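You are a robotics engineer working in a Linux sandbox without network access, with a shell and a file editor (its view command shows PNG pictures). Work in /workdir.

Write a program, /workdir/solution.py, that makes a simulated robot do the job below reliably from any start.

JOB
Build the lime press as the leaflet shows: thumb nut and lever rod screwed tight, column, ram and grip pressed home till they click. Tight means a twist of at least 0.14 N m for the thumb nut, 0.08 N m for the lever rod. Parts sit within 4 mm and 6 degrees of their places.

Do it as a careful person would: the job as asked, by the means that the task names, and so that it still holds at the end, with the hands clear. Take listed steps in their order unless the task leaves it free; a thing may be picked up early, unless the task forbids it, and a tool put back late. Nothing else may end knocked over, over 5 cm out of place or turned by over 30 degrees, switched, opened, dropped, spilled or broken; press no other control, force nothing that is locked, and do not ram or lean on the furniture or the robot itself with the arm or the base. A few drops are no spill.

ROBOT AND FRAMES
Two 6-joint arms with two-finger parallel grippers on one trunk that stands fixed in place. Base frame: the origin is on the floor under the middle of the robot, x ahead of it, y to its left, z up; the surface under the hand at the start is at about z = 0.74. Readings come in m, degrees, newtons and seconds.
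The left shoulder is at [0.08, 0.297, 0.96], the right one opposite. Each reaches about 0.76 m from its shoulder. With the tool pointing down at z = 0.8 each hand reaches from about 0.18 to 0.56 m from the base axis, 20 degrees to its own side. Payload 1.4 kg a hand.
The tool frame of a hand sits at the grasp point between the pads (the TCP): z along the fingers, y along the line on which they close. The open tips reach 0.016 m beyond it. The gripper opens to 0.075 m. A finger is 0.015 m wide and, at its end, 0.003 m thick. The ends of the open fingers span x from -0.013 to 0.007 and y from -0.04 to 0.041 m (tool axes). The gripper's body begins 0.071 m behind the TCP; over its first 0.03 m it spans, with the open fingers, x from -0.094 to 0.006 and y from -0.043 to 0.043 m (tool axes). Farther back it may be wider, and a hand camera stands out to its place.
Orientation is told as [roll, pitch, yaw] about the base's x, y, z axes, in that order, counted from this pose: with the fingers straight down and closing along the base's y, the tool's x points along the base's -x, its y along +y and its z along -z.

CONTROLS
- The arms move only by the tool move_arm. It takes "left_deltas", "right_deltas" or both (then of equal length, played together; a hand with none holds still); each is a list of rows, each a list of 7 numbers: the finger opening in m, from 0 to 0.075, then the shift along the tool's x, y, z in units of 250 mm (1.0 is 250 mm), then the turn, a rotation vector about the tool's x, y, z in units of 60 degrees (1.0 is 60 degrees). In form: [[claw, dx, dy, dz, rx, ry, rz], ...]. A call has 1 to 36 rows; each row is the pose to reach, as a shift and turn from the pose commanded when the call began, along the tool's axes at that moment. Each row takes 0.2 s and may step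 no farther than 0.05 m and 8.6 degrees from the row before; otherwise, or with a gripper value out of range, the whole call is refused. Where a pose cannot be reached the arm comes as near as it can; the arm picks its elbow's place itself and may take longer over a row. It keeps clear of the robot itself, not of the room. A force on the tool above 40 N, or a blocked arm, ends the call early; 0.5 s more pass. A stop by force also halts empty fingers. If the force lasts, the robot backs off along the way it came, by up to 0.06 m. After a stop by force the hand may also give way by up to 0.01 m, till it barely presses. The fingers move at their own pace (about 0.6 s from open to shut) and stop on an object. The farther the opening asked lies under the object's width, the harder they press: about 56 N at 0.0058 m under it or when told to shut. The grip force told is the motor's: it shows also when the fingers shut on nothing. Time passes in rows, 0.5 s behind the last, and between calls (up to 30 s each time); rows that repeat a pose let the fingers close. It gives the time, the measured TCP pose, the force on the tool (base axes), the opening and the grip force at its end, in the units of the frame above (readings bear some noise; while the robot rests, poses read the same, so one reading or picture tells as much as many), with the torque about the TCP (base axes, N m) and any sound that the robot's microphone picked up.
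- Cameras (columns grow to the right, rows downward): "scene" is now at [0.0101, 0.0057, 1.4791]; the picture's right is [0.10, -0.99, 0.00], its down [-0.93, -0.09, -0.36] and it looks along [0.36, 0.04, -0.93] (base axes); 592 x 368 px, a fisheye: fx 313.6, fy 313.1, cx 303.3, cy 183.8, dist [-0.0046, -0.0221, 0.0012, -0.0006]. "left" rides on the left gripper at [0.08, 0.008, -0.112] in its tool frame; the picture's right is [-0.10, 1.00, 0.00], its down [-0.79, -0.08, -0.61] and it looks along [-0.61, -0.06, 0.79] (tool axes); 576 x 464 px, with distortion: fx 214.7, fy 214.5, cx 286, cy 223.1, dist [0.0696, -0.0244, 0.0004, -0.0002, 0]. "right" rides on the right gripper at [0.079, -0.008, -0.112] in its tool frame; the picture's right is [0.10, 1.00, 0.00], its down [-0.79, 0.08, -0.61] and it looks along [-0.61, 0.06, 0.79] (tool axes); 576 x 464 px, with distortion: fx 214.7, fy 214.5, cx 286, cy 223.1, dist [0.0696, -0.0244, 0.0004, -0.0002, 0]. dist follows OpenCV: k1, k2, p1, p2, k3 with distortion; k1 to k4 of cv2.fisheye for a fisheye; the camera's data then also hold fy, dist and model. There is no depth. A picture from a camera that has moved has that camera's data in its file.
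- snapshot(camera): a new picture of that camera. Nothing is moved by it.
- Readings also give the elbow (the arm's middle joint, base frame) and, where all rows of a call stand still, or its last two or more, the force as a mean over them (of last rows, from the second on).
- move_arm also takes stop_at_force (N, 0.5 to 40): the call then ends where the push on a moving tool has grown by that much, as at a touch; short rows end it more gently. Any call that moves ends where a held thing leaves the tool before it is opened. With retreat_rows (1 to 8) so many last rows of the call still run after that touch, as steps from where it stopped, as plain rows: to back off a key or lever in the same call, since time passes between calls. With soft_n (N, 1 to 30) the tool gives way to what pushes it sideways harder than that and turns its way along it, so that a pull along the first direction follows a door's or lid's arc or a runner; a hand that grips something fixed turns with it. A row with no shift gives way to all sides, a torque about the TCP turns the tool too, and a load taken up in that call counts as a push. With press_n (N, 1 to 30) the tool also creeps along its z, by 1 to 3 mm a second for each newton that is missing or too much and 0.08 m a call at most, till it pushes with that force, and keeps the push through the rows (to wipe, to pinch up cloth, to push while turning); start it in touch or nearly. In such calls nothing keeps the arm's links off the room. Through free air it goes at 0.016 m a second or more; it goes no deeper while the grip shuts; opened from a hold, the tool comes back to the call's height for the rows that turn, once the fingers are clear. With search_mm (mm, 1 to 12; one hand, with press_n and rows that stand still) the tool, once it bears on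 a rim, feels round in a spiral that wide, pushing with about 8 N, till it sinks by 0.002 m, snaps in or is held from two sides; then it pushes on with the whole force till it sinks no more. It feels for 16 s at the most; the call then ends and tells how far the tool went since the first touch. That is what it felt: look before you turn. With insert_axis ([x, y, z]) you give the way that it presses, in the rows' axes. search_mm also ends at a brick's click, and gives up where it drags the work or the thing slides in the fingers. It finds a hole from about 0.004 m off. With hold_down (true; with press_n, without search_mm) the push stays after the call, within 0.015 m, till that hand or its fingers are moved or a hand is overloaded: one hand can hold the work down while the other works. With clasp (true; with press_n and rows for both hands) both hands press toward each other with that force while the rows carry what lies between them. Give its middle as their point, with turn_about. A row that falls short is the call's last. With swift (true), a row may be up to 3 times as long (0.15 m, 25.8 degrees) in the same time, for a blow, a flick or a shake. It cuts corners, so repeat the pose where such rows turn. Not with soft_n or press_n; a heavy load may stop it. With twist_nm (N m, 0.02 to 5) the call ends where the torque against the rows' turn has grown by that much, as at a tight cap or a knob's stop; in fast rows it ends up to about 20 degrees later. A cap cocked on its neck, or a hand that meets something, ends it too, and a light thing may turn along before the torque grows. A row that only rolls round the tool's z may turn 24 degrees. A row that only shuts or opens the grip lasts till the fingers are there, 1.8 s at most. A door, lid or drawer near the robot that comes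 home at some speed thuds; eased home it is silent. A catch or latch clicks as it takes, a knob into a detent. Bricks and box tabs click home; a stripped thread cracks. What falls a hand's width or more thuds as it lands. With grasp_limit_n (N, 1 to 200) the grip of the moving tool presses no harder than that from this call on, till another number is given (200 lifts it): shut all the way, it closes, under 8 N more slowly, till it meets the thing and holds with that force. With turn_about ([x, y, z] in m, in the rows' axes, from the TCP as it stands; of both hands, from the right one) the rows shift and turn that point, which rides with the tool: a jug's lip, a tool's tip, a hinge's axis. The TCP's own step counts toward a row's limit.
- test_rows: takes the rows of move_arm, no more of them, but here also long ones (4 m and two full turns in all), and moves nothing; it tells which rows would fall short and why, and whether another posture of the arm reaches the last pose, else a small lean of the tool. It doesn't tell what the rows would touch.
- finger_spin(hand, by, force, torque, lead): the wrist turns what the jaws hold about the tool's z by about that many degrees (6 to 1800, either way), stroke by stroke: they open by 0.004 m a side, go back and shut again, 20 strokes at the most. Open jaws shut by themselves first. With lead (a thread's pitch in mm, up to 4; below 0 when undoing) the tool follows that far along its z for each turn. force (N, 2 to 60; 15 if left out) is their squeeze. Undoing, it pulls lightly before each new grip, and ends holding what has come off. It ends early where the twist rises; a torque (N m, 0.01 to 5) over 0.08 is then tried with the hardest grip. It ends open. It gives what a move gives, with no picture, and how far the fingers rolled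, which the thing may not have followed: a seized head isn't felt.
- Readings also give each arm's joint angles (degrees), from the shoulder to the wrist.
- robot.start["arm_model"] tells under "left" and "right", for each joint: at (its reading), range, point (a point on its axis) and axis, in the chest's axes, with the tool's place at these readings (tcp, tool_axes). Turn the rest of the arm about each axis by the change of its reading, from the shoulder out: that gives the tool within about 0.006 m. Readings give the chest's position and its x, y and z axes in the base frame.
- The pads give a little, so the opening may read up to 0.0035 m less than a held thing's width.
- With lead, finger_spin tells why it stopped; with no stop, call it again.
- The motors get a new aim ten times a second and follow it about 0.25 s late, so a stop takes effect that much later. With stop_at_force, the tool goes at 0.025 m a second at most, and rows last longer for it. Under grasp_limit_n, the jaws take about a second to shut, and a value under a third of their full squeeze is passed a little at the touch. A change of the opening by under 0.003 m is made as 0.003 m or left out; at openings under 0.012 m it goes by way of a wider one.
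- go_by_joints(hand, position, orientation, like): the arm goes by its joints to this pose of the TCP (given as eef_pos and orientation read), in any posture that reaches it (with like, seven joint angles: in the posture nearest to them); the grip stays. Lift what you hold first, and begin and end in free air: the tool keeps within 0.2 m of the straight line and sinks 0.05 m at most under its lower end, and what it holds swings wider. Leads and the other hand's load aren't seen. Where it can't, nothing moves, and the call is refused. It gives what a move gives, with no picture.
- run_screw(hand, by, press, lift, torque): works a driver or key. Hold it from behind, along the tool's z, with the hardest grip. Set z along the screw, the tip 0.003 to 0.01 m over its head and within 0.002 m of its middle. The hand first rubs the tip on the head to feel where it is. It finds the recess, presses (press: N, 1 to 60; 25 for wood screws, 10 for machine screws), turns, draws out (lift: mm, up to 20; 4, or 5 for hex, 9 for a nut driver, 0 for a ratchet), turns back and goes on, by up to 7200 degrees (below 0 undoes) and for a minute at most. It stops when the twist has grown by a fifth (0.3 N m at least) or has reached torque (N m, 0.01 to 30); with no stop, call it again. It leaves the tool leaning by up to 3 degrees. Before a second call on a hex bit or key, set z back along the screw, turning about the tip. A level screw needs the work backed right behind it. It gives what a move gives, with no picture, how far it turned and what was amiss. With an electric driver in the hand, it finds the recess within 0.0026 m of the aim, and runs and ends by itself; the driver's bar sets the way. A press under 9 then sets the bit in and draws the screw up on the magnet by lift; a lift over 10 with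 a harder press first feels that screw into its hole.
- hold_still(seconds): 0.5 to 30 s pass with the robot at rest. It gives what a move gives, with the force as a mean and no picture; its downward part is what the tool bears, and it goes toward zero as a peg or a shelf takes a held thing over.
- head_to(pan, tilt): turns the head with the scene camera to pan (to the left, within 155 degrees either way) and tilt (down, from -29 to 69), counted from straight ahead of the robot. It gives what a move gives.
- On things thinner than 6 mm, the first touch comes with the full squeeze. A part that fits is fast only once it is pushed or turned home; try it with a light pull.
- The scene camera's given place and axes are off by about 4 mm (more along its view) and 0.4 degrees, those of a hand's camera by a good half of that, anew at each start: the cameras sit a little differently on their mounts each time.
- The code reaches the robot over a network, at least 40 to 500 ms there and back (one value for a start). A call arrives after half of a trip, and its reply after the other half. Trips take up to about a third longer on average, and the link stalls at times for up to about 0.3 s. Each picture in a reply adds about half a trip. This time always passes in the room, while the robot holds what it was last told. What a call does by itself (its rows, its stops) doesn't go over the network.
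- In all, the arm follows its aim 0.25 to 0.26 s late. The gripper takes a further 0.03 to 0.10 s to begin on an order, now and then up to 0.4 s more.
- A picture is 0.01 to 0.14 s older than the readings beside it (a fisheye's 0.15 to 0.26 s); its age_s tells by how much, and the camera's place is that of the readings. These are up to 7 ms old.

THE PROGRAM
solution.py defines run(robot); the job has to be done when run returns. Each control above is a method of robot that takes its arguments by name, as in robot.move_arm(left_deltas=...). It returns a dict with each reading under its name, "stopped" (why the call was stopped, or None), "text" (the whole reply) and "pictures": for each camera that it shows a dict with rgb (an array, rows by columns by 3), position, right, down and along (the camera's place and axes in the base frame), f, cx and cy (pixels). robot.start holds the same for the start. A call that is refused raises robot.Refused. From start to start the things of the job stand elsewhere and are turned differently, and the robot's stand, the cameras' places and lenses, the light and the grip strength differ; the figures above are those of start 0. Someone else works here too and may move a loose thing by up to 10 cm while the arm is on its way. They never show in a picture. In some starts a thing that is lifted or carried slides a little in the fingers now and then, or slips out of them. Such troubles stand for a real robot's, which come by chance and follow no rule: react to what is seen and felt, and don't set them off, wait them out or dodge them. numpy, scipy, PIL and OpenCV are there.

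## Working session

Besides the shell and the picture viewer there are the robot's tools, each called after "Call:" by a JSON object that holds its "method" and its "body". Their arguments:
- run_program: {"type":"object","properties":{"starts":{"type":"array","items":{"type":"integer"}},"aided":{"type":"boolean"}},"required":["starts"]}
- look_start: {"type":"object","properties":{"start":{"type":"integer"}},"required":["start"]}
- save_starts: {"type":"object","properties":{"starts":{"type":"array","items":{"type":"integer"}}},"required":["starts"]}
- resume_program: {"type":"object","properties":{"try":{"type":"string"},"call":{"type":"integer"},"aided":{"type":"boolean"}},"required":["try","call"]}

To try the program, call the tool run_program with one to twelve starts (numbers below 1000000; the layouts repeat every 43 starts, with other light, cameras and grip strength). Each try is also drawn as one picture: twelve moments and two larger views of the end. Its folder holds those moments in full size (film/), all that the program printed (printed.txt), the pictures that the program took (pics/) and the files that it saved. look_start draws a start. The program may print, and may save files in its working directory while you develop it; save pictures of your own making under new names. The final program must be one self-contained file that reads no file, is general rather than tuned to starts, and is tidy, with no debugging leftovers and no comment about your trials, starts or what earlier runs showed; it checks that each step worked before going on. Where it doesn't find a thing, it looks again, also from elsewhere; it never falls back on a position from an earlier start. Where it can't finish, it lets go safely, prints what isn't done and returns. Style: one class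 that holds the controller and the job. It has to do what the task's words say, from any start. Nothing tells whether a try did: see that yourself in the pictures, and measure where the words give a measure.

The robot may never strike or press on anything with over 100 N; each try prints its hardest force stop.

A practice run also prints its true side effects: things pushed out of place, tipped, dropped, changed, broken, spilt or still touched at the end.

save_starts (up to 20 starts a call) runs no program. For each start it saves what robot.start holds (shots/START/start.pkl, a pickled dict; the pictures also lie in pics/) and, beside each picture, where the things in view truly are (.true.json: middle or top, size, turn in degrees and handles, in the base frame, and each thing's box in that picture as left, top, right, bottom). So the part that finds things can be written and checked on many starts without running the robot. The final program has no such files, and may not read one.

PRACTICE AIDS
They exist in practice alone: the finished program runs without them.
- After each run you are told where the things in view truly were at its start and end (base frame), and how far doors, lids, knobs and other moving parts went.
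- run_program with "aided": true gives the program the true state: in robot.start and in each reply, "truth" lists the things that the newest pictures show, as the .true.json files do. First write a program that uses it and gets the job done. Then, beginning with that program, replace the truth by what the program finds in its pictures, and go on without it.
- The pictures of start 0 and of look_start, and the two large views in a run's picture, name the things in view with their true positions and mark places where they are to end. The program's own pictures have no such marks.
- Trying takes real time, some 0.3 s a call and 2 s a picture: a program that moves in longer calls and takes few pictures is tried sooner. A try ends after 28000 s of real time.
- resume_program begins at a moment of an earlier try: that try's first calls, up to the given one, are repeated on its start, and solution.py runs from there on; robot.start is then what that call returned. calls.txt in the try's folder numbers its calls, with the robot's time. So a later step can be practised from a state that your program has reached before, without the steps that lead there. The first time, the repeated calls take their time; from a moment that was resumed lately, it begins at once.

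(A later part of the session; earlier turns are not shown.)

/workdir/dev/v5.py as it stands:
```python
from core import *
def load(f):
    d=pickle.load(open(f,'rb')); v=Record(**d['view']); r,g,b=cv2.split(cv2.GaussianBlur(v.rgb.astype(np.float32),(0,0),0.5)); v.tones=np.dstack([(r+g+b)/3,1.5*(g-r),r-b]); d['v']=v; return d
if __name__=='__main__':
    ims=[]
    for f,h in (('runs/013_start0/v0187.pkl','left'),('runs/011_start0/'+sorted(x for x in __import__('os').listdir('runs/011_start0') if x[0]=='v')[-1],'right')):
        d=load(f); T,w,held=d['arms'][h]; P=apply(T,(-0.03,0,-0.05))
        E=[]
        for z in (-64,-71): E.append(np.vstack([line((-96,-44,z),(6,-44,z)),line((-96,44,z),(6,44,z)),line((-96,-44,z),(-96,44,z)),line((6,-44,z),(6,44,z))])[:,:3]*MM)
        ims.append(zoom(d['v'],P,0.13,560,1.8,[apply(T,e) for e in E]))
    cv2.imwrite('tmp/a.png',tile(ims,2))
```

```bash
cd /workdir; sed -n 331,620p src/e_job.py; cat src/z_run.py
```

```text
        """Sets the held part down at its mate's mouth."""
        entry = PARTS[arm.held.name].entry
        entering = self.solve(arm, shifted(self.over_seat(arm, entry), aside))
        hover = self.tool(arm, self.dipped(entering, -3.5 * MM))
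        self.slide(arm, hover, 0.004)
        self.settle(arm, hover, (hover @ arm.held.pose)[:3, 3], 0.5 * MM)
        self.drive(arm, np.linspace(arm.q, self.dipped(arm.q, self.height(arm) - entry + 4.5 * MM), 5)[1:])

    def stir(self, arm, aside, radius, force=2.5):
        """Spirals out and back with a light push, so that a part that stands on a rim finds the opening."""
        tool = shifted(self.over_seat(arm, min(PARTS[arm.held.name].entry, self.height(arm))), aside)
        turn = np.linspace(0, 1, 28)[1:]
        reach = radius * np.minimum(0.3 + turn, 6 * (1 - turn))
        path = self.solve(arm, np.array([shifted(tool, r * np.array([np.cos(a), np.sin(a), 0]))
                                         for r, a in zip(reach, 6 * np.pi * turn)]))
        self.drive(arm, path, self.push(arm, force, arm.q))

    def sinks(self, arm):
        """Whether a light push takes the held part well into a deep mate."""
        spec = PARTS[arm.held.name]
        if spec.entry - spec.thread < 0.012:
            return False
        if spec.entry - self.height(arm) < 4 * MM:
            self.press(arm, 3.5)
        return spec.entry - self.height(arm) > 5.5 * MM

    def has_entered(self, arm, depth):
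        """Whether a look shows the held part this deep in the mouth of its mate."""
        trim = arm.trim
        self.sight_load(arm, touching=True)
        entered = PARTS[arm.held.name].entry - self.height(arm) > depth
        arm.trim = arm.trim if entered else trim
        return entered

    def enter(self, arm):
        """Feels the held part into the mouth of its mate."""
        spec = PARTS[arm.held.name]
        for attempt in range(7):
            aside = np.r_[self.random.normal(0, 0.4 * MM * max(0, attempt - 1), 2), 0]
            self.probe(arm, aside)
            if self.sinks(arm):
                return
            if spec.entry < 0.012 and self.has_entered(arm, 3 * MM):
                return
            self.stir(arm, aside, (3 + min(attempt, 2)) * MM)
            if self.sinks(arm) or self.has_entered(arm, 2 * MM if attempt and spec.entry < 0.012 else 3 * MM):
                return
            self.slide(arm, self.over_seat(arm, spec.entry + 6 * MM), 0.004)
            self.sight_load(arm)
        raise Trouble(f"the {arm.held.name} does not find its way in")

    def bring(self, arm):
        """Carries the held part over its mate and measures both."""
        spec = PARTS[arm.held.name]
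        self.travel(arm, self.over_seat(arm, spec.clear + 0.025))
        for _ in range(3):
            self.watch(self.other(arm), apply(self.seat(arm.held.name), (spec.clear + 0.015) * UP))
            if self.sight_load(arm):
                break
        else:
            raise Trouble(f"the {arm.held.name} does not show in the hand as it should")
        self.slide(arm, self.over_seat(arm, spec.clear + 0.009), 0.005, learn=True)
        self.sight_load(arm)
        if spec.clear > spec.entry:
            self.slide(arm, self.over_seat(arm, spec.entry + 0.006), 0.005)

    def lower(self, arm):
        """Slides the entered part down to its seat, its catch or its thread, rocking it where it sticks."""
        spec, force = PARTS[arm.held.name], 1.5
        rest = spec.catch + spec.thread
        for _ in range(14):
            height = self.height(arm)
            if height < rest + (1.5 if force < 5 else 4) * MM:
                return
            if force > 7:
                self.stir(arm, 0, 2.5 * MM, 4)
                self.sight_load(arm, touching=True)
                force = 3
                continue
            goal = max(rest, height - 0.03)
            self.slide(arm, self.over_seat(arm, goal), 0.006, push=self.push(arm, force, arm.q))
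            force += min(3, 0.5 * max(0, self.height(arm) - goal) / MM)
        if rest or self.height(arm) > 0.02:
            raise Trouble(f"the {arm.held.name} does not slide down")

    def centre(self, arm):
        """Brings a lowered part that has much play in its mate onto the axis of the press."""
        place = self.things["base"] @ PARTS[arm.held.name].seat @ pose(2 * MM * UP)
        for _ in range(4):
            self.slide(arm, place @ inv(arm.held.pose), 0.004)
            self.settle(arm, place @ inv(arm.held.pose), place[:3, 3])
            self.sight_load(arm)
            if norm((self.tool(arm) @ arm.held.pose - place)[:2, 3]) < MM:
                return

    def click(self, arm):
        """Presses the held part home, harder each time, till it snaps in."""
        self.set_fingers(arm, 0.0, grasp_limit_n=200)
        for force in (9, 14, 19, 24, 30):
            if self.snapped:
                break
            self.press(arm, force)
        self.press(arm, 0)
        if not self.snapped:
            raise Trouble(f"the {arm.held.name} does not click")

    # -------------------------------------------------------------- screwing

    def swung(self, arm, angles, height):
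        """Joint angles with the held part over its seat, turned about its axis by each of these angles."""
        seat = self.seat(arm.held.name)
        return self.solve(arm, np.array([seat @ upright(0, 0, height, a) @ inv(arm.held.pose) for a in angles]))

    def swing_room(self, arm):
        """How far the hand can turn with the part to either side."""
        angles = np.arange(-70, 71, 5) * DEG
        q = self.swung(arm, angles, 0.002)
        good = leeway(q) > 8 * DEG
        good[good] = self.clearance(arm, q[good], arm.held.width + 0.014, without=["column", "gear head"]) > 0.006
        middle = len(angles) // 2
        below, above = np.argmin(np.r_[good[middle - 1::-1], False]), np.argmin(np.r_[good[middle + 1:], False])
        return angles[middle - below], angles[middle + above]

    def turn_of(self, arm):
        return yaw_of(inv(self.seat(arm.held.name)) @ self.tool(arm) @ arm.held.pose)

    def swing(self, arm, goal, force=0):
        """Turns the hand about the part's axis; gives the twist that it feels against tightening."""
        start, height = self.turn_of(arm), max(0, self.unscrewed[arm.held.name])
        path = self.swung(arm, np.linspace(start, goal, 2 + int(abs(goal - start) / (6 * DEG)))[1:], height)
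        self.drive(arm, path, np.array([self.push(arm, force, q) for q in path]))
        return self.reply[arm.side + "_moment"][2]

    def regrip(self, arm, angle, squeeze):
        """Lets go of a screw, turns back and takes it anew."""
        self.set_fingers(arm, arm.held.width + 0.014)
        self.swing(arm, angle)
        goal = self.tool(arm, self.swung(arm, [angle], max(0, self.unscrewed[arm.held.name]))[0])
        if norm(self.tool(arm)[:3, 3] - goal[:3, 3]) > 2 * MM:
            bias = arm.bias.copy()
            self.settle(arm, goal, within=1.2 * MM)
            arm.bias = bias
        self.set_fingers(arm, 0.0, grasp_limit_n=squeeze)
        if abs(self.width(arm) - arm.held.width) > 3.5 * MM:
            raise Trouble(f"the fingers lost the {arm.held.name}")

    def wind(self, arm, goal):
        """Turns the gripped screw on, with a light push till its thread has taken; gives the twist felt."""
        name, start = arm.held.name, self.turn_of(arm)
        felt = self.swing(arm, goal, 1.5 * (PARTS[name].thread - self.unscrewed[name] < LEAD * np.pi))
        self.unscrewed[name] -= LEAD * (start - self.turn_of(arm))
        return felt

    def screw(self, arm):
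        """Runs the entered part down its thread stroke by stroke, near the end in small steps, till it is tight."""
        name, spec = arm.held.name, PARTS[arm.held.name]
        low, high = self.swing_room(arm)
        idle, felt = [IDLE_TWIST] * 3, [0] * 25
        self.unscrewed[name] = max(self.unscrewed[name], 0)
        while self.unscrewed[name] > -6 * np.pi * LEAD:
            rising, strokes_end = felt[-1] > 0.07, self.unscrewed[name] / LEAD - (high - low)
            if self.turn_of(arm) < low + 3 * DEG:
                self.regrip(arm, high, 200 if rising or strokes_end < 70 * DEG else 25)
            step = 3 * DEG if rising else 8 * DEG if strokes_end < 50 * DEG else np.pi
            felt.append(self.wind(arm, max(low, self.turn_of(arm) - step)) - np.median(idle))
            if not rising and felt[-1] < 0.07:
                idle.append(felt[-1] + np.median(idle))
            if min(felt[-2:]) > 2.5 * spec.tight or np.percentile(felt[-25:], 10) > spec.tight:
                return
        raise Trouble(f"the {name} does not get tight")

    # -------------------------------------------------------------- building

    def is_seated(self, arm, name):
        """Measures a part that was let go on the press and tells whether it sits in its place."""
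        spec, form, seat = PARTS[name], SHAPES[name], self.things["base"] @ PARTS[name].seat
        doubt = spread(np.array([1.5, 1.5, 2.5]), np.array([3.5, 3.5, 1 if spec.symmetry else 0.01]))
        for attempt in range(3):
            for watcher in (arm, self.other(arm)) if attempt else ():
                self.watch(watcher, apply(seat, form.middle))
            views, tries = self.pictures(arm), []
            for self.things[name] in (seat, self.things[name]):
                tries.append(self.measure(views, seat, {name: doubt}))
            seen = max(tries, key=lambda seen: sum(each.share for each in seen.fits[name]))
            off = apply(seen.places[name], form.skin) - apply(seat, form.skin)
            centred = norm(off.mean(0)[:2]) < (2.4 if name == "dome" else 5) * MM
            if name in seen.found and centred and abs(off[:, 2].max()) < 3.5 * MM:
                self.believe({**seen.places, name: self.within_play(name, seen.places[name])})
                return True
        self.things[name] = shifted(seat, np.maximum(off.mean(0), (-1, -1, 0)))
        return False

    def install(self, name):
        """Brings a part into its seat, makes it fast if it clicks or screws, and lets go."""
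        spec = PARTS[name]
        if "base" in self.lost:
            self.search("base")
        arm = next((arm for arm in self.arms.values() if arm.held), None) or self.fetch(name)
        if not arm.held.entered:
            self.bring(arm)
            self.enter(arm)
            arm.held.entered = True
        self.lower(arm)
        if name == "dome":
            self.centre(arm)
        if spec.catch:
            self.click(arm)
        if spec.thread:
            self.screw(arm)
        self.release(arm, self.tool(arm) @ arm.held.pose, 0.05)
        if not self.is_seated(arm, name):
            if not (spec.catch or spec.thread):
                raise Trouble(f"the {name} does not sit in its place")
            self.things[name] = self.seat(name)
        self.built[name], self.snapped = inv(self.things["base"]) @ self.things[name], False

    def check_grip(self, arm):
        """Shuts the fingers on what they should hold; opens them if that is gone, or if they hold nothing."""
        held = arm.held
        if held:
            self.set_fingers(arm, 0.0, grasp_limit_n=PARTS[held.name].squeeze)
        if held and self.width(arm) < min(held.width / 2, 7 * MM):
            self.things[held.name], arm.held = self.dropped_in(held.name) if held.entered else held.source, None
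            if not held.entered:
                self.lost.add(held.name)
        if not arm.held and not arm.opening:
            self.set_fingers(arm, min(OPEN, (held.width if held else self.width(arm)) + 0.02))

    def recover(self, arm):
        """Brings an arm into a safe state after trouble; after the second with one hold, it gives that hold up."""
        self.mishaps.append((arm.side, self.tool(arm)))
        self.check_grip(arm)
        held = arm.held
        if held:
            held.troubles += 1
        if held and held.entered:
            with contextlib.suppress(Trouble):
                self.sight_load(arm, touching=True)
            spec, height = PARTS[held.name], self.height(arm)
            if "base" in self.lost or held.troubles > 1 and height < spec.catch + spec.thread + 4 * MM:
                self.release(arm, self.dropped_in(held.name))
            elif held.troubles > 1:
                self.slide(arm, self.over_seat(arm, spec.clear + 0.02), 0.006)
                held.entered = False
            return
        if self.clearance(arm, arm.q[None], load=self.load(arm))[0] < 0.012 or self.strain(arm) > TOUCH:
            self.back_off(arm, 0.045)
        if held and held.troubles > 1 and held.racked is None:
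            self.put_back(arm)

    def persist(self, step, *arguments):
        """Tries a step several times, putting things in order after each failure."""
        for tries_left in range(7, -1, -1):
            try:
                return step(*arguments)
            except (Trouble, self.robot.Refused) as trouble:
                if not tries_left:
                    raise
                print("Trouble:", trouble)
                for arm in self.arms.values():
                    with contextlib.suppress(Trouble, self.robot.Refused):
                        self.recover(arm)

    def leave(self, arm):
        """Lets go of what the hand still holds, where it cannot fall, and clears the way."""
        self.check_grip(arm)
        if arm.held and arm.held.entered:
            self.release(arm, self.tool(arm) @ arm.held.pose)
        elif arm.held:
            self.put_back(arm)
        self.park(arm)

    def build(self):
        """Does the whole job, or tells what is left of it."""
        try:
            self.survey()
            for name in PARTS:
                if name not in self.racked:
                    self.persist(self.fetch, name, True)
            for name in PARTS:
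                self.persist(self.install, name)
        except (Trouble, self.robot.Refused) as trouble:
            print(f"Giving up, because {trouble}. Not fitted:", ", ".join(n for n in PARTS if n not in self.built))
        for arm in self.arms.values():
            with contextlib.suppress(Trouble, self.robot.Refused):
                self.persist(self.leave, arm)


def run(robot):
    PressBuilder(robot).build()
```

```bash
cd /workdir; cat src/e_find.py; cat dev/devbot.py dev/x13.py dev/build.sh dev/ed.py dev/lg.sh
```

```text
    # -------------------------------------------------------------- finding things

    def overview(self, pan=0):
        """A picture of the table from the head, with the arms blocked out."""
        if abs(self.reply["head pan, tilt"] - np.array([pan, 58])).max() > 1:
            self.take_reply(self.robot.head_to(pan=pan, tilt=58))
            self.take_reply(self.robot.hold_still(seconds=0.5))
        view = make_view(self.robot.snapshot(camera="scene")["pictures"]["scene"])
        for arm in self.arms.values():
            block_out_hand(view, self.tool(arm), self.width(arm))
        return view

    def guesses(self, view, name):
        """The poses in which a thing best explains the patches that nothing else does; if handled, toppled ones too."""
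        base, form, material = self.bench, SHAPES[name], MATERIAL[name]
        known = self.bodies(set(self.things) - set(self.group(name)) - self.lost)
        shown = open_table(view, base, [*known, (TRUNK, np.eye(4))])
        if shown.mean() < 0.03:
            return []
        symmetry = PARTS[name].symmetry if name in PARTS else 1
        rests = resting_poses(form, symmetry)
        usual = rests[name == "grip"]
        rests = rests if name in self.handled else [usual]
        found = []
        for patch, rest in itertools.product(patches(materials(view, base)[material] & shown), rests):
            span = 360 if abs(rest[2, 2]) < 0.99 else 360 // symmetry if symmetry else 1
            odds = UPTURNED.get(name, 0) * (rest[2, 2] < -0.5) - 0.1 * (rest is not usual)
            trials = [(*overlay(view, patch, shown, form, upright(0, 0, 0, yaw * DEG) @ rest,
                                0.005 if material == "steel" else np.inf), yaw) for yaw in range(0, span, 10)]
            for _ in range(3):
                overlap, T, yaw = max(trials, key=lambda trial: trial[0], default=(0, None, 0))
                if overlap + odds > 0.25 and (name != "holder" or T[:3, 0] @ (T - base)[:3, 3] > 0):
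                    found.append(Record(overlap=overlap + odds, pose=T))
                trials = [trial for trial in trials if abs(wrap(trial[2] - yaw, span)) > 25]
        return sorted(found, key=lambda guess: -guess.overlap)[:12]

    def resting_doubt(self, name, T, mm):
        """Covariance for a thing that can only shift and turn on what it rests on."""
        spins = name not in PARTS or PARTS[name].symmetry or abs(T[2, 2]) < 0.99
        return spread(np.array([mm, mm, 0.1]), np.array([0.01, 0.01, 1.5 * mm if spins else 0.01]))

    def confirm(self, name, T, views):
        """Refines a pose in the hand pictures that show it best; gives it with the share of its edges found."""
        form, others = SHAPES[name], self.bodies(set(self.things) - set(self.group(name)))
        rays = [view.pose[:3, 3] - apply(T, form.middle) for view in views]
        worth = [len(visible_edges(view, [(form, T)], others)) * abs(ray[2]) ** 0.5 / norm(ray) ** 1.5
                 for view, ray in zip(views, rays)]
        cov, shares = self.resting_doubt(name, T, 6), []
        for k in np.argsort(worth)[::-1][:4]:
            frame, prior = pose(apply(T, form.middle)), cov + spread(1.3, 0.1)
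            bodies = [(SHAPES[each], T @ at) for each, at in self.group(name).items()]
            seen = fit(views[k], bodies, frame, prior, others)
            if seen.count:
                gain = cov @ np.linalg.inv(prior)
                T = nudged(T, frame, gain @ seen.step)
                cov = cov - gain @ (prior - np.linalg.inv(seen.info + np.linalg.inv(prior))) @ gain.T
                shares.append(seen.share)
        return Record(pose=T, share=sum(shares) / max(len(shares), min(2, len(views))))

    def best_guess(self, name, guesses, views):
        """The guess that the hand pictures bear out best, with a score; its pose is None if none is good."""
        best = Record(score=0.5, pose=None, sure=False)
        for guess in guesses if views else ():
            seen = self.confirm(name, guess.pose, views)
            seen.score, seen.sure = seen.share + 0.3 * guess.overlap, seen.share > SURE[MATERIAL[name]]
            if seen.score > best.score and seen.share > 0.28:
                best = seen
        return best

    def group(self, name):
        """The things that move along with this one, and their places on it."""
        return {name: np.eye(4), **{"holder": self.racked, "base": self.built}.get(name, {})}

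    def carrier(self, name):
        return "holder" if name in self.racked else name

    def lose(self, name, why):
        """Notes that a thing has to be searched for; gives the trouble to raise."""
        self.lost.add(self.carrier(name))
        return Trouble(why)

    def note(self, name, T):
        """Records where a thing is, if that is known."""
        if T is not None:
            self.things.update({each: T @ at for each, at in self.group(name).items()})

    def survey(self):
        """Finds the base, calibrates both arms on it and finds all the parts."""
        for arm in self.arms.values():
            self.find_fingers(arm, self.robot.start["pictures"][arm.side])
            self.anchor(arm)
            self.slide(arm, tool_pose((*self.tool(arm)[:2, 3], 1.05), 0, 30 * DEG), 0.03)
        for arm in self.arms.values():
            self.park(arm)
        for pan in (0, 15, -15):
            view = self.overview(pan)
            base = find_base(view)
            if base is not None:
                break
        else:
            raise Trouble("the base is nowhere to be seen")
        self.bench = self.things["base"] = base
        self.note("leaflet", find_leaflet(view, base))
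        for guess in self.guesses(view, "holder")[:1]:
            self.note("holder", guess.pose)
        self.clutter, pictures = [(NEIGHBOURS, base), (shape([box(400, 450, 0, 40, 140, 40)]), base)], []
        for arm in self.arms.values():
            pictures += self.calibrate(arm)
            self.park(arm)
        view = self.overview(pan)
        for name in LOOSE:
            best = self.best_guess(name, self.guesses(view, name), pictures)
            self.note(name, best.pose)
            if not best.sure:
                self.persist(self.search, name)
        self.clutter.pop()

    def peek(self, point):
        """Pictures of a point from each free hand that gets there."""
        views = []
        for arm in (arm for arm in self.arms.values() if not arm.held):
            choices = self.viewpoints(arm, point, (0.24, 0.3, 0.38), (-15, 0, 15, 30, 45, 60))
            eyes = (self.tool(arm, choices) @ arm.mount)[:, :3, 3] - point if len(choices) else np.zeros((0, 3))
            for k in np.argsort(-eyes[:, 2] / norm(eyes) ** 2)[:3]:
                try:
                    arm.opening = OPEN
                    self.travel(arm, self.tool(arm, choices[k]))
                except Trouble:
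                    continue
                views.append(self.look(arm))
                self.park(arm)
                break
        return views

    def haunts(self, name):
        """Where a lost thing may be apart from the bare table: at its last place, in the holder or on the press."""
        places = [self.things[name]] if name in self.things else []
        if name in IN_HOLDER:
            places.append(self.things["holder"] @ IN_HOLDER[name])
        if name in PARTS and len(self.built) == list(PARTS).index(name):
            places.append(self.dropped_in(name))
        return [Record(overlap=0.5, pose=T) for T in places]

    def search(self, name):
        """Looks for a thing from the head, then from near by at each likely spot, and at last all over the table."""
        for arm in self.arms.values():
            self.park(arm)
        best, middle = self.best_guess(name, [], []), SHAPES[name].middle
        for pan in (0, 12, -12):
            guesses, spots = self.guesses(self.overview(pan), name), []
            guesses = sorted(guesses + self.haunts(name), key=lambda guess: -guess.overlap)
            sweep = apply(self.bench, [(x, 0.3 * np.sign(pan), 0) for x in (0.12, -0.1)])
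            for spot in [*(apply(guess.pose, middle) for guess in guesses), *sweep]:
                if best.sure or len(spots) > 5 or any(norm(spot - other) < 0.08 for other in spots):
                    continue
                spots.append(spot)
                views = self.peek(spot)
                near = guesses + [guess for view in views for guess in self.guesses(view, name)]
                near = [guess for guess in near if norm(apply(guess.pose, middle) - spot) < 0.18]
                best = max(best, self.best_guess(name, near, views), key=lambda guess: guess.score)
            if best.pose is not None:
                break
        else:
            self.lost |= {each for each in LOOSE if MATERIAL[each] == MATERIAL[name]} - set(self.built)
            raise Trouble(f"the {name} is nowhere to be seen")
        self.note(name, best.pose)
        self.lost.discard(name)
        if name in IN_HOLDER and norm((self.things["holder"] @ IN_HOLDER[name] - best.pose)[:3, 3]) < 0.012:
            self.racked[name] = IN_HOLDER[name]

    def sight_part(self, arm, name):
        """Measures a resting part, and the hand against it, from close by."""
        view, loose = self.look(arm), self.carrier(name)
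        T, tries = self.things[loose], []
        frame = pose(apply(T, SHAPES[loose].middle))
        doubts = {loose: self.resting_doubt(loose, T, 4) + spread(np.array([0, 0, 1.5]), 0.3)}
        doubts.setdefault(name, carried(spread(np.array([1, 1, 0.3]), 0.3), inv(frame) @ self.things[name]))
        for turn in (0, 30, -30) if name == "sleeve" else (0, 180) if tilt_of(T) > 1 else (0,):
            self.note(loose, nudged(T, frame, np.r_[np.zeros(5), turn * DEG]))
            tries.append(self.measure([view], frame, doubts))
        self.note(loose, T)
        seen = max(tries, key=lambda seen: seen.fits[loose][0].share)
        if seen.fits[loose][0].share < RECOGNISED[MATERIAL[loose]]:
            raise self.lose(name, f"the {loose} is not where it was")
        self.believe(seen.places)


# ================= development layer
import pickle, base64, time, traceback, sys
np.set_printoptions(precision=2, suppress=True, linewidth=200)
TRUE = {'press base': 'base', 'square column': 'column', 'juice cup': 'cup', 'ring arm': 'ring arm', 'funnel': 'funnel', 'strainer cone': 'strainer',
        'pressing dome': 'dome', 'spacer sleeve': 'sleeve', 'gear head': 'gear head', 'thumb nut': 'nut', 'ram': 'ram', 'lever rod': 'rod', 'lever grip': 'grip', 'parts holder': 'holder', 'leaflet': 'leaflet'}
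MID = {'ring arm': (-46, 0), 'gear head': (-36, -11)}
U = np.array([1e3, 1e3, 1e3, 57.3, 57.3, 57.3])
def true_pose(t):
    n = TRUE[t['name']]; yaw = (t['yaw'] + (0 if n == 'holder' else 90)) * DEG
    if n == 'grip' and t['foot_top_z'][1] - t['foot_top_z'][0] < 0.04:
        return pose(t['centre'], rotation((0, 0, yaw)) @ rotation((0, np.pi / 2, 0))) @ pose((0, 0, -0.027))
    return upright(*t['centre'][:2], t['foot_top_z'][0], yaw) @ pose((*(-np.array(MID.get(n, (0, 0))) * MM), 0))
class Spy:
    def __init__(s, robot): s.r = robot; s.start = robot.start; s.Refused = robot.Refused; s.n = 0; s.truth = {}; s.note(robot.start); s.trace = []
    def note(s, r):
        for t in r.get('truth') or []:
            if t['name'] in TRUE and not (t['name'] in ('parts holder', 'leaflet') and t['centre'][1] > 0.33): s.truth[TRUE[t['name']]] = dict(t, n=s.n)
    def __getattr__(s, k):
        def call(**kw):
            r = getattr(s.r, k)(**kw); s.n += 1; s.note(r)
            extra = [l for l in r['text'].split('\n') if not l.startswith(('left', 'right', 'chest', 'head', 'time', 'stops so'))] if k != 'snapshot' else []
            if 'out of reach' in r['text']: extra = [l for l in r['text'].split('\n') if 'reach' in l]
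            if extra: log('   >>', s.n, extra)
            return r
        return call
TRACE = []
LOG = open('log.txt', 'w')
def log(*a): print(*a, file=LOG, flush=True)
class Dev(PressBuilder):
    keep = True
    def __init__(s, robot):
        super().__init__(Spy(robot))
    def look(s, arm):
        v = super().look(arm)
        if s.keep: s.dump(v, arm.side)
        return v
    def overview(s, pan=0):
        v = super().overview(pan); s.dump(v, 'scene'); return v
    def dump(s, v, side):
        pickle.dump(dict(view={k: x for k, x in vars(v).items() if k not in ('tones', 'arm')}, side=side, state={k: x for k, x in vars(s).items() if k not in ('robot', 'reply', 'trace')}, why=sys._getframe(3).f_code.co_name + ' ' + sys._getframe(2).f_code.co_name, widths={k: x for k, x in s.reply.items() if 'width' in k}, things=dict(s.things), truth={k: t for k, t in s.robot.truth.items() if t['n'] == s.robot.n},
                         arms={h: (s.tool(a), s.width(a), a.held and dict(vars(a.held))) for h, a in s.arms.items()}), open(f'v{s.robot.n:04d}.pkl', 'wb'))
    def fit_things(s, view, names, frame, cov, places=None):
        r = super().fit_things(view, names, frame, cov, places); s.fits = getattr(s, 'fits', []) + ['%s%.0f/%d' % (names[0][:2] if names[0] != 'base' else 'P', r.share * 100, r.count)]; return r
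    def send(s, arm, aims, **options):
        q0 = arm.q
        try: return super().send(arm, aims, **options)
        finally: TRACE.append(dict(n=s.robot.n, side=arm.side, who=sys._getframe(2).f_code.co_name, q0=q0, aim=arm.aim, q=arm.q, heading=arm.heading, bias=arm.bias.copy(), friction=arm.friction, F=s.reply[arm.side + '_contact_force'], M=s.reply[arm.side + '_moment'], w=s.width(arm), grip=s.reply[arm.side + '_gripper_force'], held=arm.held and (arm.held.name, arm.held.pose), tool=s.tool(arm)))
    def check_hold(s, arm, views, doubts, touching=False):
        before = arm.held.pose; r = super().check_hold(arm, views, doubts, touching); s.flush(); n = arm.held.name; t = s.robot.truth.get(n)
        s.fits = ['%s%.0f/%d' % (k[:2], f.share * 100, f.count) for k, fs in r.fits.items() for f in fs] + ['worth %.2f' % r.worth]
        off = apply(inv(s.things['base']) @ r.places[n], SHAPES[n].middle) - apply(inv(s.true_base()), t['centre']) if t and t['n'] >= s.robot.n - 1 else np.zeros(3)
        if r.slid or norm(off) > 0.005 or r.worth < 0.36: log('   HOLD', s.robot.n, len(views), n, 'slid' if r.slid else 'same', short(untwist(r.pose @ inv(before)) * U), 'error', short(off * 1e3), t and t['tilt'], ' '.join(s.fits))
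        return r
    def flush(s):
        f, s.fits = getattr(s, 'fits', []), []
        return ' '.join(f[-10:])
    def save(s, tag):
        pickle.dump(TRACE, open('trace.pkl', 'wb')); state = {k: v for k, v in vars(s).items() if k not in ('robot', 'reply')}
        pickle.dump(state, open(f"state_{tag.replace(' ', '')}_{s.robot.n}.pkl", 'wb')); log('== state', tag, s.robot.n, 't', s.reply.get('time_s'))
    @classmethod
    def resumed(cls, robot, blob, n):
        s = cls.__new__(cls); vars(s).update(pickle.loads(base64.b64decode(blob))); s.robot = Spy(robot); s.robot.n = n; s.reply = robot.start
        if 'left_eef_pos' not in s.reply: s.take_reply(s.robot.hold_still(seconds=0.5))
        return s
    def true_base(s):
        b = s.bench; return upright(round(b[0, 3] / 0.05 + 0.1) * 0.05 - 0.005, round((b[1, 3] - 0.03) / 0.05) * 0.05 + 0.03, TABLE)
    def error(s, n):
        t = s.robot.truth.get(n)
        if t is None or n not in s.things: return None
        return short((apply(inv(s.things['base']) @ s.things[n], SHAPES[n].middle) - apply(inv(s.true_base()), t['centre'])) * 1e3) + ('' if t['n'] >= s.robot.n - 1 else 'old')
    def survey(s):
        if 'base' in s.things: return
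        super().survey(); s.flush(); log('survey', {n: s.error(n) for n in LOOSE}, 'leaflet' in s.things); s.save('survey')
    def sight_load(s, arm, touching=False):
        s.flush(); r = super().sight_load(arm, touching); log('   load', s.robot.n, 'touch' * touching, 'est', s.where(arm), 'true', s.true_off(arm.held.name), s.flush()); return r
    def where(s, arm): return short(untwist(inv(s.things['base'] @ PARTS[arm.held.name].seat) @ s.tool(arm) @ arm.held.pose) * U)
    def true_off(s, n):
        t = s.robot.truth.get(n)
        if t is None or t['n'] < s.robot.n - 1: return None
        return '%s yaw %d tilt %d' % (short((inv(s.true_base() @ PARTS[n].seat) @ np.r_[t['centre'], 1])[:3] * 1e3 - (*MID.get(n, (0, 0)), SHAPES[n].size[2] * 500)), t['yaw'] + 90, t['tilt'])
    def confirm(s, name, T, views):
        r = super().confirm(name, T, views); s.fits = getattr(s, 'fits', []) + ['%s~%.2f' % (name, r.share)]; return r
    def sight_part(s, arm, name):
        before = s.error(name); s.flush()
        try: super().sight_part(arm, name)
        finally: log('   part', s.robot.n, name, 'error', before, '->', s.error(name), s.flush())
    def search(s, name):
        log('   search', name, s.robot.n, s.error(name)); s.save('search'); super().search(name); log('   found', s.error(name), 'tilt %.0f' % (tilt_of(s.things[name]) / DEG), 'true tilt', s.robot.truth.get(name, {}).get('tilt'), s.flush())
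    def tell(s, arm, tag, pic=False):
        log('  ', tag, s.robot.n, s.where(arm), 'F', s.reply[arm.side + '_contact_force'], 'w', s.width(arm), *((s.look(s.other(arm)) and s.true_off(arm.held.name),) if pic else ()))
    def plan(s, name, early=False):
        t = time.process_time(); p = super().plan(name, early)
        if p and np.isfinite(p.score) and not np.allclose(p.take.tool, p.take.square): log('   SKEW', short(untwist(inv(p.take.square) @ p.take.tool) * U))
        if p and np.isfinite(p.score): log('---', name, 'early' * early, p.arm.side, p.take.kind, 'score %.1f' % p.score, 'stop', None if p.stop is None else short(untwist(p.stop) * U), 'cpu %.1f' % (time.process_time() - t), 't', s.reply.get('time_s'))
        return p
    def probe(s, arm, aside):
        super().probe(arm, aside); s.tell(arm, 'probe')
    def sinks(s, arm):
        r = super().sinks(arm)
        return r
    def stir(s, arm, *a, **k):
        super().stir(arm, *a, **k); s.tell(arm, 'stir')
    def lower(s, arm):
        s.save(arm.held.name + 'in'); super().lower(arm); s.tell(arm, 'lowered')
    def centre(s, arm):
        super().centre(arm); s.tell(arm, 'centred')
    def wind(s, arm, goal):
        m = super().wind(arm, goal)
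        log('   swing %.0f h %.2f' % (goal / DEG, s.unscrewed[arm.held.name] * 1e3), s.where(arm), 'M %.2f' % m, s.reply[arm.side + '_contact_force'], 'w', s.width(arm), s.true_off(arm.held.name))
        return m
    def screw(s, arm):
        super().screw(arm); log('   swing tight'); log('   tight', s.robot.n, '%.2f' % (s.unscrewed[arm.held.name] * 1e3), s.reply[arm.side + '_moment'][2])
    def put_down(s, arm, *a):
        n = arm.held.name; super().put_down(arm, *a); log('   put down', s.robot.n, n)
    def press(s, arm, force, rows=3):
        r = super().press(arm, force, rows); s.tell(arm, 'press %g' % force); return r
    def is_seated(s, arm, name):
        s.flush(); r = super().is_seated(arm, name)
        log('   seated', name, r, short(untwist(inv(s.things['base'] @ PARTS[name].seat) @ s.things[name]) * U), 'true', s.true_off(name), s.flush()); return r
    def recover(s, arm):
        if arm.side == 'left': log('!!! trouble', s.robot.n, sys.exc_info()[1]); s.save('trouble')
        super().recover(arm)
    def install(s, name):
        if name in s.built: return
        super().install(name); s.save(name)
def short(v): return '[' + ' '.join('%.1f' % x for x in v) + ']'
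def begin(robot):
    return Dev.resumed(robot, BLOB, CALL) if BLOB else Dev(robot)
def run(robot):
    s = begin(robot)
    try: s.build()
    except Exception: log(traceback.format_exc()); print('CRASH')
    print('built', len(s.built)); s.save('end'); s.overview(); log('END', s.reply['time_s'], {n: s.true_off(n) for n in PARTS})
#!/bin/bash
# build.sh experiment.py [state.pkl]
cd /workdir; cat src/[a-z]_*.py dev/devbot.py > solution.py
if [ -n "$2" ]; then n=$(basename $2 .pkl | sed 's/.*_//'); echo "BLOB='$(base64 -w0 $2)'; CALL=$n" >> solution.py; else echo "BLOB=None" >> solution.py; fi
cat $1 >> solution.py; python3 -m py_compile solution.py
def sub(f,a,b,n=1):
    s=open(f).read(); assert s.count(a)>=1,(f,a[:60]); assert n!=1 or s.count(a)==1,(f,a[:60],s.count(a)); open(f,'w').write(s.replace(a,b))
def cut(f,a,b,new):
    s=open(f).read(); i=s.index(a); j=s.index(b,i) if b else len(s); open(f,'w').write(s[:i]+new+s[j:])
A,B,C,D,F,J,V=['/workdir/'+x for x in('src/a_geo.py','src/b_shapes.py','src/c_vision.py','src/d_job.py','src/e_find.py','src/e_job.py','dev/devbot.py')]
#!/bin/bash
# lg.sh run from-pattern to-pattern [lines] [width]
grep -v "swing\|== state" /workdir/runs/$1/log.txt | sed -n "/$2/,/$3/p" | head -${4:-30} | cut -c1-${5:-170}
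```

```bash
cd /workdir; ls runs/030* -d; ls runs/030*/ | head -20; for d in runs/030*; do echo $d; cat $d/printed.txt | head -12 | cut -c1-160; done
```

```text
runs/030_start18
runs/030_start19
runs/030_start44
runs/030_start45
runs/030_start46
runs/030_start47
runs/030_start51
runs/030_start52
runs/030_start54
runs/030_start57
runs/030_start60
runs/030_start7
runs/030_start18/:
calls.txt
film
film.png
log.txt
pics
printed.txt
solution.py
state_column_111.pkl
state_columnin_101.pkl
state_cup_138.pkl
state_cupin_133.pkl
state_dome_302.pkl
state_domein_294.pkl
state_end_691.pkl
state_funnel_230.pkl
state_funnelin_225.pkl
state_gearhead_383.pkl
state_gearheadin_378.pkl
state_grip_689.pkl
runs/030_start18
Trouble: the dome is not where it was
built 12
runs/030_start19
Trouble: the right arm fell short: stopped in row 7 (right hand): the held thing left the tool; the commanded pose is now the measured one
built 12
runs/030_start44
Trouble: the left arm fell short: it touched something
Trouble: the left arm cannot reach that far
Trouble: the left arm cannot reach that far
Trouble: the left arm cannot reach that far
built 12
runs/030_start45
Trouble: the nut is not where it was
built 12
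runs/030_start46
built 12
runs/030_start47
Trouble: the ring arm is not where it was
Trouble: the left arm fell short: stopped in row 17 (left hand): the held thing left the tool; the commanded pose is now the measured one
built 12
runs/030_start51
Trouble: the ring arm is not where it was
built 12
runs/030_start52
built 12
runs/030_start54
Trouble: the ram does not slide down
Trouble: the ram does not slide down
built 12
runs/030_start57
built 12
runs/030_start60
Trouble: the gear head does not sit in its place
built 12
runs/030_start7
Trouble: the left arm cannot reach that far
Trouble: the left arm cannot reach that far
Trouble: the left arm cannot reach that far
Trouble: the left arm cannot reach that far
Trouble: the left arm cannot reach that far
Trouble: the left arm cannot reach that far
Trouble: the left arm cannot reach that far
Giving up, because the left arm cannot reach that far. Not fitted: gear head, nut, ram, rod, grip
built 7
```

```bash
cd /workdir; dev/lg.sh 030_start54 "--- ram" "--- rod" 70 190; echo; dev/lg.sh 030_start7 "--- gear head" "END" 40 190
```

```text
--- ram  right (0, 35, 0) score 5.0 stop None cpu 0.3 t 1073.9
   part 491 ram error [-0.3 -1.1 -0.4] -> [0.6 -1.4 -0.8] P0/0 ho57/386 ra60/106
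   load 502  est [2.4 1.2 80.0 0.0 -1.2 0.8] true [-1.0 1.0 82.0] yaw 76 tilt 2 ba52/354 ba39/259 ra72/97 ra51/78 ge58/330 ge46/300 worth 0.61
   load 505  est [-0.4 -2.9 63.7 0.1 -1.5 0.5] true [-4.0 -3.0 65.0] yaw 76 tilt 2 ba52/402 ba39/254 ra72/98 ra53/90 ge57/318 ge45/300 worth 0.54
   probe 509 [1.2 -2.5 51.6 -0.0 -1.8 0.7] F [-0.1, 0.5, 0.7] w 0.0172
   press 3.5 510 [-0.4 -3.4 43.5 -0.7 -1.0 0.7] F [0.6, 0.6, 0.3] w 0.0172
   stir 514 [2.3 -1.3 8.7 0.1 -1.7 0.8] F [-1.7, -2.9, 1.6] w 0.0172
   load 516 touch est [2.9 -0.5 11.1 1.2 -3.3 0.8] true [-1.0 -1.0 11.0] yaw 76 tilt 3 ba52/257 ba41/492 ra67/54 ra68/31 ge61/278 ge46/295 worth 0.61
   stir 519 [2.2 -1.0 11.1 0.6 -1.7 0.7] F [-1.5, -2.6, 2.4] w 0.0172
   load 521 touch est [1.8 -1.1 11.2 0.8 -1.6 0.7] true [-1.0 -1.0 11.0] yaw 76 tilt 1 ba54/266 ba42/492 ra68/54 ra64/31 ge62/280 ge47/297 worth 0.65
   stir 524 [3.6 -0.5 11.4 0.8 -1.8 0.5] F [-0.6, -3.0, 1.3] w 0.0172
   load 526 touch est [1.3 -1.6 11.0 -0.0 0.0 0.4] true [0.0 -1.0 11.0] yaw 76 tilt 1 ba51/261 ba42/494 ra67/54 ra60/33 ge61/281 ge46/295 worth 0.60
   stir 529 [2.8 -0.5 11.1 0.6 -1.6 0.5] F [-0.9, -2.7, 1.8] w 0.0172
   HOLD 531 2 ram slid [-0.1 -0.0 1.7 0.1 2.1 -0.0] error [2.7 -0.4 -1.5] 1 ba53/494 ba42/495 ra64/57 ra45/38 ge63/280 ge46/298 worth 0.51
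   load 531 touch est [1.4 -1.4 9.5 0.0 0.4 0.5] true [-1.0 -1.0 11.0] yaw 77 tilt 1 ba53/494 ba42/495 ra64/57 ra45/38 ge63/280 ge46/298 worth 0.51
!!! trouble 532 the ram does not slide down
   load 535 touch est [2.2 -1.0 10.8 1.1 -2.3 0.7] true [-1.0 -1.0 11.0] yaw 77 tilt 3 ba54/471 ba40/495 ra64/55 ra63/36 ge62/280 ge46/296 worth 0.57
   stir 538 [1.6 -1.3 10.6 0.4 -1.3 0.6] F [-2.0, -2.6, 2.6] w 0.0172
   load 540 touch est [2.6 -0.9 11.2 1.1 -2.6 0.7] true [-1.0 -1.0 11.0] yaw 77 tilt 2 ba52/491 ba39/489 ra64/55 ra65/35 ge60/281 ge46/296 worth 0.58
   stir 543 [2.5 -0.9 11.3 0.7 -1.5 0.6] F [-1.1, -3.1, 1.3] w 0.0172
   load 545 touch est [2.0 -1.1 10.7 0.4 -1.2 0.5] true [-1.0 -1.0 11.0] yaw 77 tilt 1 ba51/498 ba39/494 ra65/55 ra48/35 ge64/280 ge46/297 worth 0.49
   stir 548 [2.5 -1.2 10.8 0.6 -1.5 0.6] F [-1.4, -3.1, 0.2] w 0.0172
   load 550 touch est [2.1 -1.2 11.0 0.5 -1.6 0.6] true [-1.0 -1.0 11.0] yaw 77 tilt 1 ba51/493 ba39/494 ra66/54 ra59/33 ge62/281 ge46/296 worth 0.58
   stir 553 [3.1 -0.6 11.3 0.8 -1.6 0.3] F [-1.6, -2.0, 2.2] w 0.0172
   HOLD 555 2 ram slid [-1.0 0.2 0.2 0.2 2.2 -0.2] error [1.1 -0.6 0.3] 1 ba52/486 ba38/496 ra64/56 ra52/33 ge62/282 ge46/296 worth 0.50
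   load 555 touch est [0.8 -1.6 11.3 -0.1 0.5 0.4] true [0.0 -1.0 11.0] yaw 77 tilt 1 ba52/486 ba38/496 ra64/56 ra52/33 ge62/282 ge46/296 worth 0.50
!!! trouble 557 the ram does not slide down
   load 560 touch est [1.9 -1.2 11.3 1.0 -1.7 0.7] true [-1.0 -2.0 11.0] yaw 77 tilt 2 ba52/454 ba38/493 ra66/54 ra70/29 ge59/281 ge46/296 worth 0.60
   load 565  est [-2.7 -3.7 80.8 0.3 -0.4 0.8] true [-3.0 -3.0 82.0] yaw 77 tilt 1 ba54/305 ba40/401 ra72/99 ra65/68 ge58/319 ge46/306 worth 0.72
   load 568  est [1.5 -2.7 64.4 0.6 -1.7 0.6] true [-2.0 -3.0 66.0] yaw 77 tilt 2 ba53/326 ba42/398 ra73/99 ra50/95 ge59/315 ge46/307 worth 0.57
   probe 578 [1.1 -1.6 51.9 0.4 -1.7 0.3] F [0.5, -0.6, 0.8] w 0.0172
   press 3.5 579 [-0.1 -3.2 42.0 -0.7 -0.8 0.3] F [0.2, 0.2, 0.2] w 0.0172
   lowered 581 [1.7 -1.0 2.4 0.5 -1.5 0.8] F [3.0, 3.0, 0.2] w 0.0172
   press 9 583 [0.3 -1.9 -2.8 0.1 -1.1 1.0] F [0.9, 0.4, 8.6] w 0.0172
   press 14 584 [-1.4 -3.6 -5.1 -0.4 -0.7 1.2] F [-1.6, -1.3, 13.4] w 0.0172
   >> 585 ['heard: snap']
   press 19 585 [-2.4 -4.8 -7.5 -0.9 -0.3 1.2] F [-0.6, -0.3, 18.0] w 0.0172
   press 0 586 [1.8 -0.9 -1.8 0.1 -1.2 1.0] F [-1.6, -1.9, -0.3] w 0.0172
   seated ram True [1.5 -1.2 -1.0 0.1 -2.0 1.0] true [0.0 -1.0 0.0] yaw 77 tilt 1 P53/336 ra65/76 P45/350 ra58/81 P54/336 ra65/76 P45/350 ra59/81
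--- rod  right (0, 25, 0) score 4.8 stop None cpu 0.3 t 1274.6

--- gear head  left (1, 35, 0) score 5.1 stop None cpu 0.1 t 851.0
   part 329 gear head error [0.2 2.4 -0.0] -> [0.5 2.3 -0.5] P66/191 ge60/337
   load 340  est [-2.5 0.0 61.4 0.1 1.1 0.1] true [-2.0 1.0 62.0] yaw 0 tilt 1 ba47/379 ba33/316 ge59/266 ge48/271 worth 0.50
   load 343  est [-3.5 0.6 44.2 1.3 1.8 -0.1] true [-3.0 1.0 45.0] yaw 0 tilt 2 ba44/369 ba35/313 ge57/266 ge41/271 worth 0.46
   probe 355 [0.4 -0.7 24.4 0.4 0.2 0.0] F [-4.4, 1.5, -1.9] w 0.0538
   stir 358 [-1.5 -1.1 13.0 0.2 0.1 0.1] F [1.0, -1.0, 2.2] w 0.0538
   HOLD 360 2 gear head slid [2.5 -0.4 -1.2 -1.1 -8.8 0.2] error [0.3 -0.8 -1.0] 9 ba43/322 ba35/291 ge58/277 ge50/257 worth 0.53
   load 360 touch est [0.8 -0.4 21.1 1.4 -8.9 0.8] true [-2.0 0.0 16.0] yaw 1 tilt 9 ba43/322 ba35/291 ge58/277 ge50/257 worth 0.53
   stir 363 [-0.3 -0.9 14.0 0.3 -0.1 0.3] F [3.0, -2.6, 2.6] w 0.0538
   HOLD 365 2 gear head slid [2.4 -0.1 -1.0 -0.7 -9.0 0.2] error [0.0 -1.0 -0.9] 9 ba43/400 ba36/291 ge60/287 ge48/241 worth 0.53
   load 365 touch est [0.6 -0.8 21.3 1.1 -9.1 0.7] true [-2.0 0.0 16.0] yaw 1 tilt 9 ba43/400 ba36/291 ge60/287 ge48/241 worth 0.53
   stir 368 [0.1 -2.0 14.6 0.0 -0.3 0.3] F [1.3, -1.2, 2.0] w 0.0538
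   HOLD 370 2 gear head slid [2.6 -0.2 -1.3 -0.4 -8.9 -0.0] error [-0.1 -1.1 -0.4] 9 ba45/460 ba36/289 ge55/293 ge51/217 worth 0.53
   load 370 touch est [0.5 -2.0 21.7 0.5 -9.2 0.7] true [-2.0 -1.0 16.0] yaw 1 tilt 9 ba45/460 ba36/289 ge55/293 ge51/217 worth 0.53
!!! trouble 370 the left arm cannot reach that far
   load 373 touch est [0.4 -2.2 21.7 0.6 -9.2 0.7] true [-2.0 -1.0 16.0] yaw 1 tilt 9 ba45/457 ba36/290 ge55/293 ge50/222 worth 0.52
!!! trouble 373 the left arm cannot reach that far
   load 376 touch est [0.5 -2.2 21.8 0.7 -9.2 0.7] true [-2.0 -1.0 16.0] yaw 1 tilt 9 ba46/457 ba36/290 ge55/291 ge50/222 worth 0.52
!!! trouble 376 the left arm cannot reach that far
   load 379 touch est [0.4 -2.3 21.8 0.7 -9.2 0.7] true [-2.0 -1.0 16.0] yaw 1 tilt 9 ba46/457 ba36/290 ge56/292 ge50/222 worth 0.53
!!! trouble 379 the left arm cannot reach that far
   load 382 touch est [0.4 -2.4 21.8 0.8 -9.2 0.6] true [-2.0 -1.0 16.0] yaw 1 tilt 9 ba47/458 ba37/291 ge55/291 ge50/220 worth 0.53
!!! trouble 382 the left arm cannot reach that far
   load 385 touch est [0.5 -2.2 21.9 0.7 -9.2 0.7] true [-2.0 -1.0 16.0] yaw 1 tilt 9 ba45/457 ba35/291 ge55/289 ge50/219 worth 0.52
!!! trouble 385 the left arm cannot reach that far
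   load 388 touch est [0.5 -2.2 21.9 0.7 -9.2 0.6] true [-2.0 -1.0 16.0] yaw 1 tilt 9 ba46/458 ba36/290 ge55/290 ge49/220 worth 0.52
!!! trouble 388 the left arm cannot reach that far
   load 391 touch est [0.5 -2.4 22.1 0.7 -9.2 0.6] true [-2.0 -1.0 16.0] yaw 1 tilt 9 ba47/458 ba36/290 ge55/292 ge50/219 worth 0.53
END 1001.5 {'column': '[0.0 0.0 -0.0] yaw 1 tilt 0', 'cup': '[-1.0 -1.0 0.0] yaw -38 tilt 0', 'ring arm': '[-0.0 -1.0 -1.0] yaw 1 tilt 1', 'funnel': '[0.0 -1.0 0.0] yaw -62 tilt 1', 'straine
```

```bash
cd /workdir; cat dev/r12.py; cat dev/r13.py; cat dev/v7.py
```

```text
from off import *
name=sys.argv[1]
for run in sorted(glob.glob('runs/'+sys.argv[2])):
    if not glob.glob(run+'/state_survey*'): continue
    s=state(run[5:],'survey'); T=pickle.load(open(run+'/trace.pkl','rb')); seat=s.things['base']@PARTS[name].seat; out=[]; on=False
    for t in T:
        if not t['held'] or t['held'][0]!=name: continue
        on|=t['who']=='probe' 
        e=untwist(inv(seat)@t['tool']@t['held'][1])*U
        if on and e[2]<PARTS[name].entry*1e3+1.5 and t['who'] not in('release','regrip','swing','check_grip'): out.append('%s%.0f'%(t['who'][:2],e[2]))
    print(run[5:].replace('start',''),' '.join(out[:16]))
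from off import *
s=state(sys.argv[1],'trouble'); T=pickle.load(open(f'runs/{sys.argv[1]}/trace.pkl','rb'))
for t in T:
    if int(sys.argv[2])<=t['n']<=int(sys.argv[3]):
        a=s.arms[t['side']]; c,r=s.balls(a,t['q'][None],0.023); c,r=c[:,-9:],r[-9:]
        g={n:round(least_gap(c,r,[(SHAPES[n],P)])[0]*1e3) for n,P in s.things.items()}
        g['trunk']=round(least_gap(c,r,[(TRUNK,np.eye(4))])[0]*1e3)
        n=min(g,key=g.get); k=np.argmin(distance(SHAPES[n].solids,apply(inv(s.things[n]),c[0]))-r) if n!='trunk' else -1
        print(t['n'],t['who'],short(t['q']/DEG),short(t['tool'][:3,3]*1e3),{n:v for n,v in g.items() if v<40},k,t['F'])
        if t['n']==int(sys.argv[4]):
            L=s.links(a,t['q'],a.calibration)
            for j in(2,3,4): print('   rod top in link',j,short(apply(inv(L[j])@s.things['rod'],(0,0,.098))*1e3))
from v5 import *
def show(run,n,name,half=0.05,size=380,gain=1.5,draw=True):
    d=load(f"runs/{run}/v{n:04d}.pkl"); v=d['v']
    T=d['things'].get(name)
    for h,(tool,w,held) in d['arms'].items():
        if held and held['name']==name: T=tool@held['pose']
    E=visible_edges(v,[(SHAPES[name],T)],[(SHAPES[k],P) for k,P in d['things'].items() if k!=name])
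    return label(zoom(v,apply(T,SHAPES[name].middle),half,size,gain,[E] if draw else []),f'{run} {n} {name}')
if __name__=='__main__':
    a=sys.argv[1:]; draw=a[0]!='-'; a=a[0 if draw else 1:]
    cv2.imwrite('tmp/a.png',tile([show(x.split(':')[0],int(x.split(':')[1]),x.split(':')[2].replace('_',' '),*map(float,x.split(':')[3:]),draw=draw) for x in a],4))
```

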